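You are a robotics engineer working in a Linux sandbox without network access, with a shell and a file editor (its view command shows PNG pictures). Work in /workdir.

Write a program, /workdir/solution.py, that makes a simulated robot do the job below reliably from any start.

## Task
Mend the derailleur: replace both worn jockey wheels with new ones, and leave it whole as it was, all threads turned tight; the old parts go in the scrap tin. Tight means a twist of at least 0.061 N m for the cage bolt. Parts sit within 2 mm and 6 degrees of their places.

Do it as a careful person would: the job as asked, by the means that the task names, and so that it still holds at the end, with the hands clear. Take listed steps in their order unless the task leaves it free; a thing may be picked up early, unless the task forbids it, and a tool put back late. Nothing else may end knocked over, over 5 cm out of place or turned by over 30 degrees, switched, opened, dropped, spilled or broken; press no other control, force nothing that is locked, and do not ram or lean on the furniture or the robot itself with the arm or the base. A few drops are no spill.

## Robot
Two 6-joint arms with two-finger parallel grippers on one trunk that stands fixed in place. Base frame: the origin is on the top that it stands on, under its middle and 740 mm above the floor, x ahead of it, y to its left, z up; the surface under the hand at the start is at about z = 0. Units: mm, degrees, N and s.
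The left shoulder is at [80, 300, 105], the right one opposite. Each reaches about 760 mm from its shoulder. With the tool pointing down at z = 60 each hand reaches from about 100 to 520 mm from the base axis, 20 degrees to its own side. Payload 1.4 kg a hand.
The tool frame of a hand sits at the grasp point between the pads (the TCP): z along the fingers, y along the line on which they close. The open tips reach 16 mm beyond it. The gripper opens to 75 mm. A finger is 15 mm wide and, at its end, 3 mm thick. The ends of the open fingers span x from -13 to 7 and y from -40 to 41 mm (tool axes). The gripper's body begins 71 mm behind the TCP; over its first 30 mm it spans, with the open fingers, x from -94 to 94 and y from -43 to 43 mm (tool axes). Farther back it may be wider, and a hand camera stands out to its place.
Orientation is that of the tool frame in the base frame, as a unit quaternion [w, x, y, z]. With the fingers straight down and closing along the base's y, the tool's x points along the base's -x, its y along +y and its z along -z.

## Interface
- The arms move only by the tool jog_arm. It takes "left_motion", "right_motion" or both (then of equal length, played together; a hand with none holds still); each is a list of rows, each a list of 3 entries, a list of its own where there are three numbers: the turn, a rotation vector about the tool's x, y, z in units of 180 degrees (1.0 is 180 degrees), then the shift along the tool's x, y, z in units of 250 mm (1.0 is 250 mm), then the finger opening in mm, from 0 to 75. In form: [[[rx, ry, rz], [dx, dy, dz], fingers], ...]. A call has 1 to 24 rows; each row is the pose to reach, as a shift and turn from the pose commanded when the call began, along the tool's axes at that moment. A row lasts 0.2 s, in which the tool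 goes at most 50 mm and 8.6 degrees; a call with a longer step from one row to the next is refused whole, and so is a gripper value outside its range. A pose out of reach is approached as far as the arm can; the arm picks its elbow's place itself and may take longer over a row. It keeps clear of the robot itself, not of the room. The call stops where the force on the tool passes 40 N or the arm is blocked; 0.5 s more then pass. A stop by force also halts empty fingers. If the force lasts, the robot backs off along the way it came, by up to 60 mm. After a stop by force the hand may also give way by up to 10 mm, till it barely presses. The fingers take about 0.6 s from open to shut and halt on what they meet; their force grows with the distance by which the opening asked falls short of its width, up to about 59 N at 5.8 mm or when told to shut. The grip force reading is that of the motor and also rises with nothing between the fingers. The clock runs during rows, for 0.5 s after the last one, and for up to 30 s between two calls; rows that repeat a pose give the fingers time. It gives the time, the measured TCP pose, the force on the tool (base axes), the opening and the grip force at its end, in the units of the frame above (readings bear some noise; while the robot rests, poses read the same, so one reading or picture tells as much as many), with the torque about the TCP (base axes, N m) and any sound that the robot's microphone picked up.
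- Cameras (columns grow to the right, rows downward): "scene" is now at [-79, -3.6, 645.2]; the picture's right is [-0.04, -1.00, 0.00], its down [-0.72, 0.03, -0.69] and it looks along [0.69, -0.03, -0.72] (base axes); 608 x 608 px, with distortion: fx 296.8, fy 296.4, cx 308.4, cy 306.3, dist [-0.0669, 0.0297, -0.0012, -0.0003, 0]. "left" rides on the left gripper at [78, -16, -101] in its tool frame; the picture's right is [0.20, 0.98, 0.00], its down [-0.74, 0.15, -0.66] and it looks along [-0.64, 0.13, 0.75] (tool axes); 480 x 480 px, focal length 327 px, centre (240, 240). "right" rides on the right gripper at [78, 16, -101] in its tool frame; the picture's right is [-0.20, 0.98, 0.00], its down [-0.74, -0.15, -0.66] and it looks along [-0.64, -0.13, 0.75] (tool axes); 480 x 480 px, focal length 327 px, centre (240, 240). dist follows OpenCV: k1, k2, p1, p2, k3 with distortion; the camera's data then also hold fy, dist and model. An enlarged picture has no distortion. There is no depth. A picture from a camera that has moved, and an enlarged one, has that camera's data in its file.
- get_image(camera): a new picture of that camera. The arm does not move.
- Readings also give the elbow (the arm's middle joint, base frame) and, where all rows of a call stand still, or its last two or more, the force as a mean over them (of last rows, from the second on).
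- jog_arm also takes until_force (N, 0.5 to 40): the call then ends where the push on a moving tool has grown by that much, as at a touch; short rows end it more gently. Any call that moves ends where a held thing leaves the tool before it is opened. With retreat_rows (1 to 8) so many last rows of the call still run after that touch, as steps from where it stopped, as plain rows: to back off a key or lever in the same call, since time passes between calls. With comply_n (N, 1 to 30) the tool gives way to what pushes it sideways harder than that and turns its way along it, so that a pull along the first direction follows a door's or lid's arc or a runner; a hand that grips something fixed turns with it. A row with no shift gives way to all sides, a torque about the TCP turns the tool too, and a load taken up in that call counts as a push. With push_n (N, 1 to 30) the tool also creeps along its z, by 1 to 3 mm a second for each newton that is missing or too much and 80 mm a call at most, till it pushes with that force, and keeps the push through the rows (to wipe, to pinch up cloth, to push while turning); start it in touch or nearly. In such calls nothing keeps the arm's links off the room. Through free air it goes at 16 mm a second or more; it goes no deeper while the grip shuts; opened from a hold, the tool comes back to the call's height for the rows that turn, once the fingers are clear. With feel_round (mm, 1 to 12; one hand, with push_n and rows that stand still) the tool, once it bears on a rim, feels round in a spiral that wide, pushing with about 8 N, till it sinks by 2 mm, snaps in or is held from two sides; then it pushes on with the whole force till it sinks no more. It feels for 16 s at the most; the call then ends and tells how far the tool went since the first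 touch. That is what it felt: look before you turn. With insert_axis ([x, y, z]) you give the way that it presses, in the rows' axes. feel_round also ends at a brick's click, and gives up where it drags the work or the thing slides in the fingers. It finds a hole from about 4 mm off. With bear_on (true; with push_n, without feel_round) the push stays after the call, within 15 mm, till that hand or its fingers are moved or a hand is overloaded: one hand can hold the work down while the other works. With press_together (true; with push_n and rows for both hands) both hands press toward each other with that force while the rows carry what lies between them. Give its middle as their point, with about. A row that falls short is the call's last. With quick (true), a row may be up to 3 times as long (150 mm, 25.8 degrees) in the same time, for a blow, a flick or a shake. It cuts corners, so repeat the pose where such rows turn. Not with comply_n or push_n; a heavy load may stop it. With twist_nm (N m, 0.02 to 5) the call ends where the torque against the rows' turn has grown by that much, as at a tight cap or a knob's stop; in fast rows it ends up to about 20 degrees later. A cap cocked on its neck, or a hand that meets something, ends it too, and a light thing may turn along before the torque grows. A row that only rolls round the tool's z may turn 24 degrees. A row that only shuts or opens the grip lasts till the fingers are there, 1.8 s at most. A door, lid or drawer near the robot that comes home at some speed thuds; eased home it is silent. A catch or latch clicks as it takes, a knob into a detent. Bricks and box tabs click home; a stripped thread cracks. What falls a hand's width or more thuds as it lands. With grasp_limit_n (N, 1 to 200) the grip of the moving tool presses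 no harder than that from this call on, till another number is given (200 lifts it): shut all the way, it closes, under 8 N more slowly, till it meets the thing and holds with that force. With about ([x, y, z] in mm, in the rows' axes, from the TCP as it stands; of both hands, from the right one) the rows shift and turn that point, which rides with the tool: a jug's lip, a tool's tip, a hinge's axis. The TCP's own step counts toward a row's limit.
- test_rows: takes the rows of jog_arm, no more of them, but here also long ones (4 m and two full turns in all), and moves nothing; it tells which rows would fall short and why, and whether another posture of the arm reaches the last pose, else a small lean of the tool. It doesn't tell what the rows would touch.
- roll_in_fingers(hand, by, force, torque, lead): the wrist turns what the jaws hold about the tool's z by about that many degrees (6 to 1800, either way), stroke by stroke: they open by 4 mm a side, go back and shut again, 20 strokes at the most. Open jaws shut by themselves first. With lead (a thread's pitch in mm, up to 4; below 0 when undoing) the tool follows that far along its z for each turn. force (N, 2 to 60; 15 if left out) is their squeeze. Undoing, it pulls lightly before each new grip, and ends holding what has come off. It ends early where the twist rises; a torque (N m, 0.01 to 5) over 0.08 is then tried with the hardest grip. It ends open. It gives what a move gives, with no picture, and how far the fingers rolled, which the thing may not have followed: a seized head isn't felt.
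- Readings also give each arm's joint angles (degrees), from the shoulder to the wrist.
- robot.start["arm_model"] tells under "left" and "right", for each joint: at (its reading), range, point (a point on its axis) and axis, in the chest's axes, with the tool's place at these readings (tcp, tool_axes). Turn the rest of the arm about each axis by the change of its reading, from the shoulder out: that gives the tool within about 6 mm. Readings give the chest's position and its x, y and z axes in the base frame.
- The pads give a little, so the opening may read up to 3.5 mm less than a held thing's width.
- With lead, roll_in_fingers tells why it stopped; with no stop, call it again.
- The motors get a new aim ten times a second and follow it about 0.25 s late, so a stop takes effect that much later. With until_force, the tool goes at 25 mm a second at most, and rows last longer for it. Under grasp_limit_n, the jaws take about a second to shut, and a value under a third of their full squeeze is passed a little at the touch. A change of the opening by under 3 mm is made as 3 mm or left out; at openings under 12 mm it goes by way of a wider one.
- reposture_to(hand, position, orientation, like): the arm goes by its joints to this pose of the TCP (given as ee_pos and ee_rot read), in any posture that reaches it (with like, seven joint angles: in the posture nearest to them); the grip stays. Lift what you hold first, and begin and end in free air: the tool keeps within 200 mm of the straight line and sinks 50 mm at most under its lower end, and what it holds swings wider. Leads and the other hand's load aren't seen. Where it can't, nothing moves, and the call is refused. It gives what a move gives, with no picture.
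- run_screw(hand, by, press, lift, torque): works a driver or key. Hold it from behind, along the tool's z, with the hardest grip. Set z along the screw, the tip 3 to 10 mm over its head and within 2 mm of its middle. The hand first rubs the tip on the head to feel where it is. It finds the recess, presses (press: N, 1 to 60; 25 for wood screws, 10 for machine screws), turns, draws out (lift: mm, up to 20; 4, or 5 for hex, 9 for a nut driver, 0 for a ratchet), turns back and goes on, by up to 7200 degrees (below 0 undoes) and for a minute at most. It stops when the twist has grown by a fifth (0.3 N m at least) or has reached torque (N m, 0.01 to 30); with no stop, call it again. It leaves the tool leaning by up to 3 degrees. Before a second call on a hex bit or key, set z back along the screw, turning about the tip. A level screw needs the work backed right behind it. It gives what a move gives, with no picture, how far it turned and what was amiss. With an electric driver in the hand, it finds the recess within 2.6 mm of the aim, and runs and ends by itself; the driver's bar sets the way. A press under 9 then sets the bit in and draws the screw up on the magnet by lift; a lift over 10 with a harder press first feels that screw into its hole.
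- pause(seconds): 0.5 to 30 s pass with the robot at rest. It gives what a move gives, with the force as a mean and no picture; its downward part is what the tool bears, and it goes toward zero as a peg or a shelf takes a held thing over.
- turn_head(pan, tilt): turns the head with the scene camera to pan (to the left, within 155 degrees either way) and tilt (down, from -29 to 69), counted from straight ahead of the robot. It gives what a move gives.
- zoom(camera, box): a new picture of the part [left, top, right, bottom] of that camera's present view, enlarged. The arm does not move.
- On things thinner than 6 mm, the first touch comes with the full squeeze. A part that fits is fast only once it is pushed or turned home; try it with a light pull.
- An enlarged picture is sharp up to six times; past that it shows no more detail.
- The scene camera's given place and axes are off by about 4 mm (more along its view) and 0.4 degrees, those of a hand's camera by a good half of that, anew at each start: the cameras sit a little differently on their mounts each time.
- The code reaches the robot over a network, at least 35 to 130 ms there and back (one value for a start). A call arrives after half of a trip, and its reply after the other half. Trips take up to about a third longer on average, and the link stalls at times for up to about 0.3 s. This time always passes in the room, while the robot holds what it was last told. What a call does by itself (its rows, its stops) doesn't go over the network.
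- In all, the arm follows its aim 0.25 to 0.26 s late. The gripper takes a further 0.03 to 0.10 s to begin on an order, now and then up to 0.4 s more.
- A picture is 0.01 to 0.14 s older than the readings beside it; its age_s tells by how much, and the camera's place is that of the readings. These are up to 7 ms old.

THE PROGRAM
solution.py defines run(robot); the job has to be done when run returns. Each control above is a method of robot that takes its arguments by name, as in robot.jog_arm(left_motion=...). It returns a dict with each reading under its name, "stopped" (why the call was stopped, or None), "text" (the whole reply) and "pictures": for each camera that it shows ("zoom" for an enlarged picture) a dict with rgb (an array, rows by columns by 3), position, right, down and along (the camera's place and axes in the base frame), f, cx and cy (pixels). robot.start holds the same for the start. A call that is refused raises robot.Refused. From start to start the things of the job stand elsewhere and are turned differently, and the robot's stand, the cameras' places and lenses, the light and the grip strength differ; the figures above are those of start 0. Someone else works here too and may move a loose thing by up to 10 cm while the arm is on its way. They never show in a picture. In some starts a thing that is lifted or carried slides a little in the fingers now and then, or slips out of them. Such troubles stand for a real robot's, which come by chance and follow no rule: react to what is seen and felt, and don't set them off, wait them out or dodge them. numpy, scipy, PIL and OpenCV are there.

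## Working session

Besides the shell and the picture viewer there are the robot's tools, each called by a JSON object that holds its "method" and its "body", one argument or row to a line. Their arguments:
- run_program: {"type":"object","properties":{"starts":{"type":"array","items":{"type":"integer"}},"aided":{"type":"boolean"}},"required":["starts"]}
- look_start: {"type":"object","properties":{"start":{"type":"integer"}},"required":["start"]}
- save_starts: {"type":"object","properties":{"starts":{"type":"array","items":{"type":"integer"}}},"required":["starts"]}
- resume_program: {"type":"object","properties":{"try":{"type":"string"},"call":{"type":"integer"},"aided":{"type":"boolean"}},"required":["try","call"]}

Start 0 reads:
time: 0.0
left_ee_pos: [397.8, 294.7, 114.5]
left_ee_rot: [-0.006, 0.002, 1.0, -0.005]
left_contact_force: [-0.1, -0.1, -0.2]
left_wrist_torque: [-0.01, -0.01, 0.02]
left_width: 74.9
left_gripper_force: 0.0
left_joint angles: [0.6, 25.3, 0.0, 76.1, 79.4, 89.4, 0.4]
left_elbow: [193.0, 298.9, 344.0]
right_ee_pos: [398.9, -296.0, 120.4]
right_ee_rot: [-0.011, 0.0, 1.0, 0.003]
right_contact_force: [0.8, 1.2, 0.1]
right_wrist_torque: [-0.01, 0.01, 0.02]
right_width: 74.9
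right_gripper_force: 0.0
right_joint angles: [0.5, 26.2, 0.0, 73.5, 81.6, 89.7, 0.4]
right_elbow: [196.9, -298.9, 342.0]
chest position: [-0.1, 0.1, 105.0]
chest axes: [[1.0, 0.0, 0.0], [0.0, 1.0, 0.0], [0.0, 0.0, 1.0]]
head pan, tilt: [-2.5, 46.4]
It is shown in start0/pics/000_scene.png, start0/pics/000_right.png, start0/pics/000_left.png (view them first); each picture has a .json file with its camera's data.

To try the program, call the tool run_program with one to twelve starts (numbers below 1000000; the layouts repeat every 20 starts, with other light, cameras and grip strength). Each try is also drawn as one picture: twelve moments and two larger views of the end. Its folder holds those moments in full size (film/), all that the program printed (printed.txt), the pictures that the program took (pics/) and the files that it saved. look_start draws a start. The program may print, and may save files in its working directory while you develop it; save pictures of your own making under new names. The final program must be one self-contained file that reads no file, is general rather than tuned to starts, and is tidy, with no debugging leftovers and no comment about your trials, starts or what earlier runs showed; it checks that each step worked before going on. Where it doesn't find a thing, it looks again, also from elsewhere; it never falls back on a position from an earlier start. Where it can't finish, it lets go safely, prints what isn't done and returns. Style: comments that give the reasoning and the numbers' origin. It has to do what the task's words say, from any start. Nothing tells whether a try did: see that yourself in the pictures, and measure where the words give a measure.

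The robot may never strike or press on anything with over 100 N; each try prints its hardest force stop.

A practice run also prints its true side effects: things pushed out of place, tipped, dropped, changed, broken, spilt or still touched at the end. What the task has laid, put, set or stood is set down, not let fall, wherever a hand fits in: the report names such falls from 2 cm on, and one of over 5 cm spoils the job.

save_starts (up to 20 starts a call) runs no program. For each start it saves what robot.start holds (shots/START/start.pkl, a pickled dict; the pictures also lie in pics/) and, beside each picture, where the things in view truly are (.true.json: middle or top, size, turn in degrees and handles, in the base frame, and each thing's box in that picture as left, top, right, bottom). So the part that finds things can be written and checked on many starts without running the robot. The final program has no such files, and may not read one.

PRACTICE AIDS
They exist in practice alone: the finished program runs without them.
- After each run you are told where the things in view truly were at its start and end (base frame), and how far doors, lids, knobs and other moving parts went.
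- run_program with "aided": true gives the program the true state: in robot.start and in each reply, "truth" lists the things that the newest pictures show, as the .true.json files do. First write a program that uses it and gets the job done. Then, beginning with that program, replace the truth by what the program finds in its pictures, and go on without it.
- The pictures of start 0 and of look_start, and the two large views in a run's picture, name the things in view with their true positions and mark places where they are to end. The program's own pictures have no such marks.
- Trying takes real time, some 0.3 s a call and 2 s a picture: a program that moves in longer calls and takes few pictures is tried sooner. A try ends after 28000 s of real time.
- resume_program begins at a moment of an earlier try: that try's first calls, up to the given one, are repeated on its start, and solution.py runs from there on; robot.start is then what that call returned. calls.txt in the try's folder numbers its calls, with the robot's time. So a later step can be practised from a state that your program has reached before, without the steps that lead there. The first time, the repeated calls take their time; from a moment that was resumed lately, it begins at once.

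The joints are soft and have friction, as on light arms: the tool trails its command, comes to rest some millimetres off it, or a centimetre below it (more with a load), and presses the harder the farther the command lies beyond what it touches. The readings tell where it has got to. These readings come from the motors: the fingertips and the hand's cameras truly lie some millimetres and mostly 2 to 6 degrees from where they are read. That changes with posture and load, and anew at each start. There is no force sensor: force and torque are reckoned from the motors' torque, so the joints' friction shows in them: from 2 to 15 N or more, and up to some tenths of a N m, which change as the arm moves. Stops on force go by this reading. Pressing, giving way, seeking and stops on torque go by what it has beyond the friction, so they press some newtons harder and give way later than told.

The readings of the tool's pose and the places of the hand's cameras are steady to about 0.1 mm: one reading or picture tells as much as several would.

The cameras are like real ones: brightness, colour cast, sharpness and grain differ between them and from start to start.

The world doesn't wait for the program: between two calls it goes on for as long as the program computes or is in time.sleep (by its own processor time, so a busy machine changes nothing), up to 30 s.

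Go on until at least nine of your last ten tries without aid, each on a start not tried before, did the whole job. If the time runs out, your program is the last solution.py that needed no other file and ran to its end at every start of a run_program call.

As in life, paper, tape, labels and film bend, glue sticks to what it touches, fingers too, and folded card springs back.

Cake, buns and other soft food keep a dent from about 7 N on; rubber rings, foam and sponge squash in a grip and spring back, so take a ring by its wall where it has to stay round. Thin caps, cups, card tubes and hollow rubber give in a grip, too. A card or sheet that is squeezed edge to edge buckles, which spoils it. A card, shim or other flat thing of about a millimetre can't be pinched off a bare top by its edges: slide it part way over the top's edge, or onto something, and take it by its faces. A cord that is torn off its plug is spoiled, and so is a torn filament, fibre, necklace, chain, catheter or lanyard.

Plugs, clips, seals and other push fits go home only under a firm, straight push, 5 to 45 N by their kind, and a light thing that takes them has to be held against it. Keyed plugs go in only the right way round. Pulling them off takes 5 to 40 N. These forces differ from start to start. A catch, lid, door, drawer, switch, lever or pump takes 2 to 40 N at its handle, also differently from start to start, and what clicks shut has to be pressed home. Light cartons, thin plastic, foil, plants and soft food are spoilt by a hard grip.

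```bash
cd /workdir; ls -laR . | head -50; cat start0/pics/*.json; nproc; free -g; python3 -V
```

```text
.:
total 16
drwxr-xr-x  4 agent agent 4096 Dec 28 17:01 .
drwxr-xr-x 22 root  root  4096 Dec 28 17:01 ..
drwxr-xr-x  2 agent agent 4096 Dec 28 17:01 pics
drwxr-xr-x  3 agent agent 4096 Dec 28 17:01 start0

./pics:
total 8
drwxr-xr-x 2 agent agent 4096 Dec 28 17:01 .
drwxr-xr-x 4 agent agent 4096 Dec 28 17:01 ..

./start0:
total 12
drwxr-xr-x 3 agent agent 4096 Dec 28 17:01 .
drwxr-xr-x 4 agent agent 4096 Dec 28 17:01 ..
drwxr-xr-x 2 agent agent 4096 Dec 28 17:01 pics

./start0/pics:
total 1112
drwxr-xr-x 2 agent agent   4096 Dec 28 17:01 .
drwxr-xr-x 3 agent agent   4096 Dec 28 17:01 ..
-rw-r--r-- 1 agent agent    196 Jan  1  1970 000_left.json
-rw-r--r-- 1 agent agent 308595 Jan  1  1970 000_left.png
-rw-r--r-- 1 agent agent    197 Jan  1  1970 000_right.json
-rw-r--r-- 1 agent agent 278384 Jan  1  1970 000_right.png
-rw-r--r-- 1 agent agent    272 Jan  1  1970 000_scene.json
-rw-r--r-- 1 agent agent 525567 Jan  1  1970 000_scene.png
{"position": [322.0, 279.7, 216.7], "right": [-0.1998, 0.9798, -0.0063], "down": [0.7482, 0.1567, 0.6446], "along": [0.6326, 0.1241, -0.7645], "f": 327.4, "cx": 240.0, "cy": 240.0, "age_s": 0.044}{"position": [323.4, -280.7, 222.9], "right": [0.2024, 0.9793, 0.0012], "down": [0.7542, -0.1566, 0.6377], "along": [0.6247, -0.1281, -0.7703], "f": 327.4, "cx": 240.0, "cy": 240.0, "age_s": 0.028}{"position": [-79.0, -3.6, 645.2], "right": [-0.0445, -0.999, 0.0], "down": [-0.7231, 0.0322, -0.69], "along": [0.6893, -0.0307, -0.7238], "f": 296.8, "cx": 308.4, "cy": 306.3, "fy": 296.4, "dist": [-0.0669, 0.0297, -0.0012, -0.0003, 0], "model": "radial", "age_s": 0.047}2
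               total        used        free      shared  buff/cache   available
Mem:               3           0           3           0           0           3
Swap:              0           0           0
Python 3.13.15
```

View /workdir/start0/pics/000_scene.png

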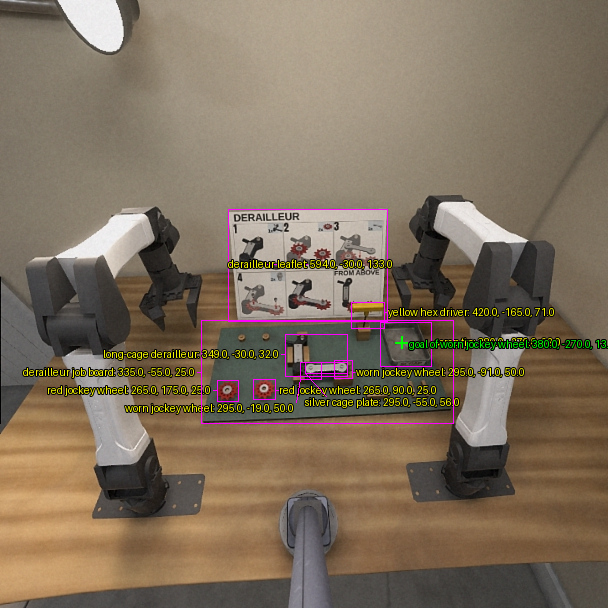

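View /workdir/start0/pics/000_right.png

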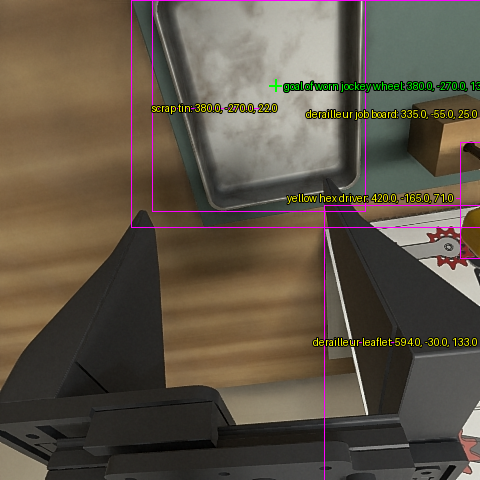

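View /workdir/start0/pics/000_left.png

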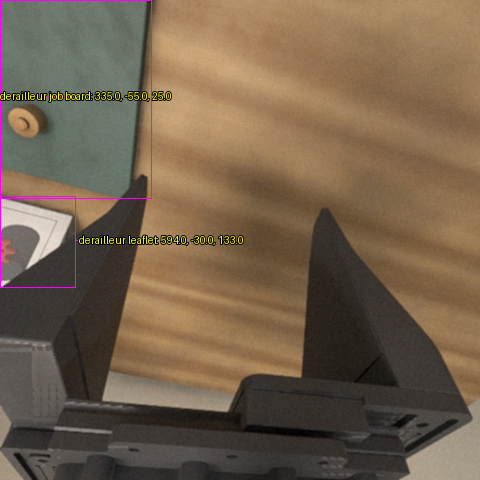

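```bash
cd /workdir; cat > solution.py <<'EOF'
import numpy as np
from PIL import Image
def run(robot):
    s=robot.start
    print({k:(v if k not in('pictures',) else list(v)) for k,v in s.items()})
    for i,b in enumerate([[220,200,400,330],[225,205,310,275],[305,205,390,275],[225,255,310,325],[305,255,390,325],[270,320,370,400],[200,320,300,420],[340,290,440,390]]):
        r=robot.zoom(camera="scene",box=b)
        p=r['pictures']['zoom']
        print({k:(v if k!='rgb' else v.shape) for k,v in p.items()})
    print(r['text'])
EOF
```

```text
(no output)
```

{"method": "run_program", "body": {
  "starts": [0],
  "aided": true
}}

```text
start 0: the program ran to its end; ended at 1 s after 8 calls; force stops 0; side effects: none; picture: runs/001_start0/film.png
truly, at the start (base frame, mm): red jockey wheel middle [265.0, 90.0, 25.0], turned -90.0 degrees; red jockey wheel middle [265.0, 175.0, 25.0], turned -90.0 degrees; silver cage plate middle [295.0, -55.0, 56.0], turned -90.0 degrees; worn jockey wheel middle [295.0, -19.0, 50.0], turned -90.0 degrees; worn jockey wheel middle [295.0, -91.0, 50.0], turned -90.0 degrees; scrap tin top [380.0, -270.0, 13.0], turned -90.0 degrees; scrap tin middle [380.0, -270.0, 22.0], turned -90.0 degrees; yellow hex driver middle [420.0, -165.0, 71.0], turned -90.0 degrees; derailleur job board middle [335.0, -55.0, 25.0], turned -90.0 degrees; long-cage derailleur middle [349.0, -30.0, 32.0], turned -90.0 degrees; derailleur leaflet middle [594.0, -30.0, 133.0], turned -91.0 degrees
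truly, at the end (base frame, mm): red jockey wheel middle [265.0, 90.0, 25.0], turned -90.0 degrees; red jockey wheel middle [265.0, 175.0, 25.0], turned -90.0 degrees; silver cage plate middle [295.0, -55.0, 56.0], turned -90.0 degrees; cage bolt middle [295.0, -91.0, 57.0], turned -90.0 degrees; worn jockey wheel middle [295.0, -19.0, 50.0], turned -90.0 degrees; worn jockey wheel middle [295.0, -91.0, 50.0], turned -90.0 degrees; scrap tin top [380.0, -270.0, 13.0], turned -90.0 degrees; scrap tin middle [380.0, -270.0, 22.0], turned -90.0 degrees; yellow hex driver middle [420.0, -165.0, 71.0], turned -90.0 degrees; derailleur job board middle [335.0, -55.0, 25.0], turned -90.0 degrees; long-cage derailleur middle [349.0, -30.0, 32.0], turned -90.0 degrees; derailleur leaflet middle [594.0, -30.0, 133.0], turned -91.0 degrees
, [448.3, -296.8, 254.6], [486.1, -296.5, 179.7], [445.8, -296.6, 145.3]], 'axis': [[0.0, 0.0, 1.0], [-0.0083, 1.0, 0.0], [0.0, 0.0, 0.0], [-0.0083, 1.0, 0.0], [-0.0083, 1.0, 0.0], [-0.9997, -0.0083, 0.023], [-0.0231, 0.0057, -0.9997]], 'slides': [False, False, False, False, False, False, False], 'tcp': [398.8, -295.9, 15.4], 'tool_axes': [[-0.9997, -0.0006, 0.0231], [-0.0004, 1.0, 0.0057], [-0.0231, 0.0057, -0.9997]]}}}
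{'position': array([-79. ,  -3.6, 645.2]), 'right': array([-0.0445, -0.999 ,  0.    ]), 'down': array([-0.7231,  0.0322, -0.69  ]), 'along': array([ 0.6893, -0.0307, -0.7238]), 'f': 989.6, 'cx': 298.5, 'cy': 443.7, 'age_s': 0.037, 'rgb': (608, 608, 3)}
{'position': array([-79. ,  -3.6, 645.2]), 'right': array([-0.0445, -0.999 ,  0.    ]), 'down': array([-0.7231,  0.0322, -0.69  ]), 'along': array([ 0.6893, -0.0307, -0.7238]), 'f': 2100.5, 'cx': 596.5, 'cy': 777.5, 'age_s': 0.023, 'rgb': (608, 608, 3)}
{'position': array([-79. ,  -3.6, 645.2]), 'right': array([-0.0445, -0.999 ,  0.    ]), 'down': array([-0.7231,  0.0322, -0.69  ]), 'along': array([ 0.6893, -0.0307, -0.7238]), 'f': 2098.5, 'cx': 24.3, 'cy': 777.0, 'age_s': 0.023, 'rgb': (608, 608, 3)}
{'position': array([-79. ,  -3.6, 645.2]), 'right': array([-0.0445, -0.999 ,  0.    ]), 'down': array([-0.7231,  0.0322, -0.69  ]), 'along': array([ 0.6893, -0.0307, -0.7238]), 'f': 2108.8, 'cx': 596.5, 'cy': 420.3, 'age_s': 0.023, 'rgb': (608, 608, 3)}
{'position': array([-79. ,  -3.6, 645.2]), 'right': array([-0.0445, -0.999 ,  0.    ]), 'down': array([-0.7231,  0.0322, -0.69  ]), 'along': array([ 0.6893, -0.0307, -0.7238]), 'f': 2110.9, 'cx': 23.9, 'cy': 420.4, 'age_s': 0.056, 'rgb': (608, 608, 3)}
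{'position': array([-79. ,  -3.6, 645.2]), 'right': array([-0.0445, -0.999 ,  0.    ]), 'down': array([-0.7231,  0.0322, -0.69  ]), 'along': array([ 0.6893, -0.0307, -0.7238]), 'f': 1787.0, 'cx': 233.2, 'cy': -22.9, 'age_s': 0.046, 'rgb': (608, 608, 3)}
{'position': array([-79. ,  -3.6, 645.2]), 'right': array([-0.0445, -0.999 ,  0.    ]), 'down': array([-0.7231,  0.0322, -0.69  ]), 'along': array([ 0.6893, -0.0307, -0.7238]), 'f': 1764.9, 'cx': 657.0, 'cy': -81.7, 'age_s': 0.046, 'rgb': (608, 608, 3)}
{'position': array([-79. ,  -3.6, 645.2]), 'right': array([-0.0445, -0.999 ,  0.    ]), 'down': array([-0.7231,  0.0322, -0.69  ]), 'along': array([ 0.6893, -0.0307, -0.7238]), 'f': 1763.4, 'cx': -188.3, 'cy': 99.0, 'age_s': 0.056, 'rgb': (608, 608, 3)}
5.94 times; it has an f, cx and cy of its own
```

{"method": "save_starts", "body": {
  "starts": [0,1,2,3,4,5,6,7,8,9,10,11,12,13,14,15,16,17,18,19]
}}

```text
shots/0: start.pkl, pics/000_scene.true.json, pics/000_right.true.json, pics/000_left.true.json
shots/1: start.pkl, pics/000_scene.true.json, pics/000_right.true.json, pics/000_left.true.json
shots/2: start.pkl, pics/000_scene.true.json, pics/000_right.true.json, pics/000_left.true.json
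shots/3: start.pkl, pics/000_scene.true.json, pics/000_right.true.json, pics/000_left.true.json
shots/4: start.pkl, pics/000_scene.true.json, pics/000_right.true.json, pics/000_left.true.json
shots/5: start.pkl, pics/000_scene.true.json, pics/000_right.true.json, pics/000_left.true.json
shots/6: start.pkl, pics/000_scene.true.json, pics/000_right.true.json, pics/000_left.true.json
shots/7: start.pkl, pics/000_scene.true.json, pics/000_right.true.json, pics/000_left.true.json
shots/8: start.pkl, pics/000_scene.true.json, pics/000_right.true.json, pics/000_left.true.json
shots/9: start.pkl, pics/000_scene.true.json, pics/000_right.true.json, pics/000_left.true.json
shots/10: start.pkl, pics/000_scene.true.json, pics/000_right.true.json, pics/000_left.true.json
shots/11: start.pkl, pics/000_scene.true.json, pics/000_right.true.json, pics/000_left.true.json
shots/12: start.pkl, pics/000_scene.true.json, pics/000_right.true.json, pics/000_left.true.json
shots/13: start.pkl, pics/000_scene.true.json, pics/000_right.true.json, pics/000_left.true.json
shots/14: start.pkl, pics/000_scene.true.json, pics/000_right.true.json, pics/000_left.true.json
shots/15: start.pkl, pics/000_scene.true.json, pics/000_right.true.json, pics/000_left.true.json
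shots/16: start.pkl, pics/000_scene.true.json, pics/000_right.true.json, pics/000_left.true.json
shots/17: start.pkl, pics/000_scene.true.json, pics/000_right.true.json, pics/000_left.true.json
shots/18: start.pkl, pics/000_scene.true.json, pics/000_right.true.json, pics/000_left.true.json
shots/19: start.pkl, pics/000_scene.true.json, pics/000_right.true.json, pics/000_left.true.json
```

```bash
cd /workdir; ls -R runs/001_start0; cat runs/001_start0/printed.txt | head -c 9000; cat runs/001_start0/calls.txt
```

```text
runs/001_start0:
calls.txt
film
film.png
pics
printed.txt
solution.py

runs/001_start0/film:
00_0s.png
01_0s.png
02_0s.png
03_0s.png
04_0s.png
05_0s.png
06_1s.png
07_1s.png
08_1s.png
09_1s.png
10_1s.png
11_1s.png

runs/001_start0/pics:
000_left.json
000_left.png
000_right.json
000_right.png
000_scene.json
000_scene.png
001_zoom.json
001_zoom.png
002_zoom.json
002_zoom.png
003_zoom.json
003_zoom.png
004_zoom.json
004_zoom.png
005_zoom.json
005_zoom.png
006_zoom.json
006_zoom.png
007_zoom.json
007_zoom.png
008_zoom.json
008_zoom.png
{'stopped': None, 'text': 'time: 0.0\nleft_ee_pos: [397.8, 294.7, 114.5]\nleft_ee_rot: [-0.006, 0.002, 1.0, -0.005]\nleft_contact_force: [-0.1, -0.1, -0.2]\nleft_wrist_torque: [-0.01, -0.01, 0.02]\nleft_width: 74.9\nleft_gripper_force: 0.0\nleft_joint angles: [0.6, 25.3, 0.0, 76.1, 79.4, 89.4, 0.4]\nleft_elbow: [193.0, 298.9, 344.0]\nright_ee_pos: [398.9, -296.0, 120.4]\nright_ee_rot: [-0.011, 0.0, 1.0, 0.003]\nright_contact_force: [0.8, 1.2, 0.1]\nright_wrist_torque: [-0.01, 0.01, 0.02]\nright_width: 74.9\nright_gripper_force: 0.0\nright_joint angles: [0.5, 26.2, 0.0, 73.5, 81.6, 89.7, 0.4]\nright_elbow: [196.9, -298.9, 342.0]\nchest position: [-0.1, 0.1, 105.0]\nchest axes: [[1.0, 0.0, 0.0], [0.0, 1.0, 0.0], [0.0, 0.0, 1.0]]\nhead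 pan, tilt: [-2.5, 46.4]', 'time': 0.0, 'left_ee_pos': [397.8, 294.7, 114.5], 'left_ee_rot': [-0.006, 0.002, 1.0, -0.005], 'left_contact_force': [-0.1, -0.1, -0.2], 'left_wrist_torque': [-0.01, -0.01, 0.02], 'left_width': 74.9, 'left_gripper_force': 0.0, 'left_joint angles': [0.6, 25.3, 0.0, 76.1, 79.4, 89.4, 0.4], 'left_elbow': [193.0, 298.9, 344.0], 'right_ee_pos': [398.9, -296.0, 120.4], 'right_ee_rot': [-0.011, 0.0, 1.0, 0.003], 'right_contact_force': [0.8, 1.2, 0.1], 'right_wrist_torque': [-0.01, 0.01, 0.02], 'right_width': 74.9, 'right_gripper_force': 0.0, 'right_joint angles': [0.5, 26.2, 0.0, 73.5, 81.6, 89.7, 0.4], 'right_elbow': [196.9, -298.9, 342.0], 'chest position': [-0.1, 0.1, 105.0], 'chest axes': [[1.0, 0.0, 0.0], [0.0, 1.0, 0.0], [0.0, 0.0, 1.0]], 'head pan, tilt': [-2.5, 46.4], 'truth': [{'name': 'red jockey wheel', 'centre': [265.0, 90.0, 25.0], 'size': [48.0, 48.0, 8.0], 'yaw': -90.0, 'tilt': 0, 'foot_top_z': [21.0, 29.0]}, {'name': 'red jockey wheel', 'centre': [265.0, 175.0, 25.0], 'size': [48.0, 48.0, 8.0], 'yaw': -90.0, 'tilt': 0, 'foot_top_z': [21.0, 29.0]}, {'name': 'silver cage plate', 'centre': [295.0, -55.0, 56.0], 'size': [96.0, 24.0, 4.0], 'yaw': -90.0, 'tilt': 0, 'foot_top_z': [54.0, 58.0]}, {'name': 'worn jockey wheel', 'centre': [295.0, -19.0, 50.0], 'size': [48.0, 48.0, 8.0], 'yaw': -90.0, 'tilt': 0, 'foot_top_z': [46.0, 54.0]}, {'name': 'worn jockey wheel', 'centre': [295.0, -91.0, 50.0], 'size': [48.0, 48.0, 8.0], 'yaw': -90.0, 'tilt': 0, 'foot_top_z': [46.0, 54.0]}, {'name': 'scrap tin', 'top': [380.0, -270.0, 13.0], 'size': [94.0, 119.0], 'yaw': -90.0}, {'name': 'scrap tin', 'centre': [380.0, -270.0, 22.0], 'size': [100.0, 125.0, 26.0], 'yaw': -90.0, 'tilt': 0, 'foot_top_z': [9.0, 35.0]}, {'name': 'yellow hex driver', 'centre': [420.0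, -165.0, 71.0], 'size': [78.0, 17.0, 124.0], 'yaw': -90.0, 'tilt': 0, 'foot_top_z': [9.0, 133.0]}, {'name': 'derailleur job board', 'centre': [335.0, -55.0, 25.0], 'size': [560.0, 270.0, 49.0], 'yaw': -90.0, 'tilt': 0, 'foot_top_z': [0.0, 49.0]}, {'name': 'long-cage derailleur', 'centre': [349.0, -30.0, 32.0], 'size': [149.0, 135.0, 47.0], 'yaw': -90.0, 'tilt': 0, 'foot_top_z': [9.0, 56.0]}, {'name': 'derailleur leaflet', 'centre': [594.0, -30.0, 133.0], 'size': [420.0, 193.0, 265.0], 'yaw': -91.0, 'tilt': 0, 'foot_top_z': [0.0, 265.0]}], 'pictures': ['scene', 'right', 'left'], 'arm_model': {'left': {'at': [0.59, 25.3, 0.01, 76.06, 79.39, 89.43, 0.4], 'range': [[-148.0, 173.0], [-88.0, 118.0], [0.0, 0.0], [2.0, 175.0], [-88.0, 88.0], [2.0, 178.0], [-118.0, 118.0]], 'point': [[60.0, 300.0, -40.9], [80.0, 299.8, 0.0], [80.0, 299.8, 0.0], [192.8, 298.6, 238.7], [444.8, 296.0, 249.3], [483.3, 295.7, 174.8], [443.4, 295.7, 140.0]], 'axis': [[0.0, 0.0, -1.0], [0.0103, 0.9999, 0.0], [0.0, 0.0, 0.0], [0.0103, 0.9999, 0.0], [0.0103, 0.9999, 0.0], [0.9999, -0.0103, -0.013], [0.0131, 0.0098, 0.9999]], 'slides': [False, False, False, False, False, False, False], 'tcp': [397.7, 294.6, 9.6], 'tool_axes': [[-0.9999, 0.0032, 0.0131], [0.0031, 0.9999, -0.0098], [-0.0131, -0.0098, -0.9999]]}, 'right': {'at': [0.47, 26.25, 0.0, 73.48, 81.6, 89.67, 0.44], 'range': [[-148.0, 173.0], [-88.0, 118.0], [0.0, 0.0], [2.0, 175.0], [-88.0, 88.0], [2.0, 178.0], [-118.0, 118.0]], 'point': [[60.0, -300.0, -40.9], [80.0, -299.8, 0.0], [80.0, -299.8, 0.0], [196.7, -298.8, 236.8], [448.3, -296.8, 254.6], [486.1, -296.5, 179.7], [445.8, -296.6, 145.3]], 'axis': [[0.0, 0.0, 1.0], [-0.0083, 1.0, 0.0], [0.0, 0.0, 0.0], [-0.0083, 1.0, 0.0], [-0.0083, 1.0, 0.0], [-0.9997, -0.0083, 0.023], [-0.0231, 0.0057, -0.9997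]], 'slides': [False, False, False, False, False, False, False], 'tcp': [398.8, -295.9, 15.4], 'tool_axes': [[-0.9997, -0.0006, 0.0231], [-0.0004, 1.0, 0.0057], [-0.0231, 0.0057, -0.9997]]}}}
{'position': array([-79. ,  -3.6, 645.2]), 'right': array([-0.0445, -0.999 ,  0.    ]), 'down': array([-0.7231,  0.0322, -0.69  ]), 'along': array([ 0.6893, -0.0307, -0.7238]), 'f': 989.6, 'cx': 298.5, 'cy': 443.7, 'age_s': 0.037, 'rgb': (608, 608, 3)}
{'position': array([-79. ,  -3.6, 645.2]), 'right': array([-0.0445, -0.999 ,  0.    ]), 'down': array([-0.7231,  0.0322, -0.69  ]), 'along': array([ 0.6893, -0.0307, -0.7238]), 'f': 2100.5, 'cx': 596.5, 'cy': 777.5, 'age_s': 0.023, 'rgb': (608, 608, 3)}
{'position': array([-79. ,  -3.6, 645.2]), 'right': array([-0.0445, -0.999 ,  0.    ]), 'down': array([-0.7231,  0.0322, -0.69  ]), 'along': array([ 0.6893, -0.0307, -0.7238]), 'f': 2098.5, 'cx': 24.3, 'cy': 777.0, 'age_s': 0.023, 'rgb': (608, 608, 3)}
{'position': array([-79. ,  -3.6, 645.2]), 'right': array([-0.0445, -0.999 ,  0.    ]), 'down': array([-0.7231,  0.0322, -0.69  ]), 'along': array([ 0.6893, -0.0307, -0.7238]), 'f': 2108.8, 'cx': 596.5, 'cy': 420.3, 'age_s': 0.023, 'rgb': (608, 608, 3)}
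{'position': array([-79. ,  -3.6, 645.2]), 'right': array([-0.0445, -0.999 ,  0.    ]), 'down': array([-0.7231,  0.0322, -0.69  ]), 'along': array([ 0.6893, -0.0307, -0.7238]), 'f': 2110.9, 'cx': 23.9, 'cy': 420.4, 'age_s': 0.056, 'rgb': (608, 608, 3)}
{'position': array([-79. ,  -3.6, 645.2]), 'right': array([-0.0445, -0.999 ,  0.    ]), 'down': array([-0.7231,  0.0322, -0.69  ]), 'along': array([ 0.6893, -0.0307, -0.7238]), 'f': 1787.0, 'cx': 233.2, 'cy': -22.9, 'age_s': 0.046, 'rgb': (608, 608, 3)}
{'position': array([-79. ,  -3.6, 645.2]), 'right': array([-0.0445, -0.999 ,  0.    ]), 'down': array([-0.7231,  0.0322, -0.69  ]), 'along': array([ 0.6893, -0.0307, -0.7238]), 'f': 1764.9, 'cx': 657.0, 'cy': -81.7, 'age_s': 0.046, 'rgb': (608, 608, 3)}
{'position': array([-79. ,  -3.6, 645.2]), 'right': array([-0.0445, -0.999 ,  0.    ]), 'down': array([-0.7231,  0.0322, -0.69  ]), 'along': array([ 0.6893, -0.0307, -0.7238]), 'f': 1763.4, 'cx': -188.3, 'cy': 99.0, 'age_s': 0.056, 'rgb': (608, 608, 3)}
5.94 times; it has an f, cx and cy of its own
1 0.1 s zoom
2 0.2 s zoom
3 0.3 s zoom
4 0.4 s zoom
5 0.5 s zoom
6 0.6 s zoom
7 0.7 s zoom
8 0.8 s zoom
```

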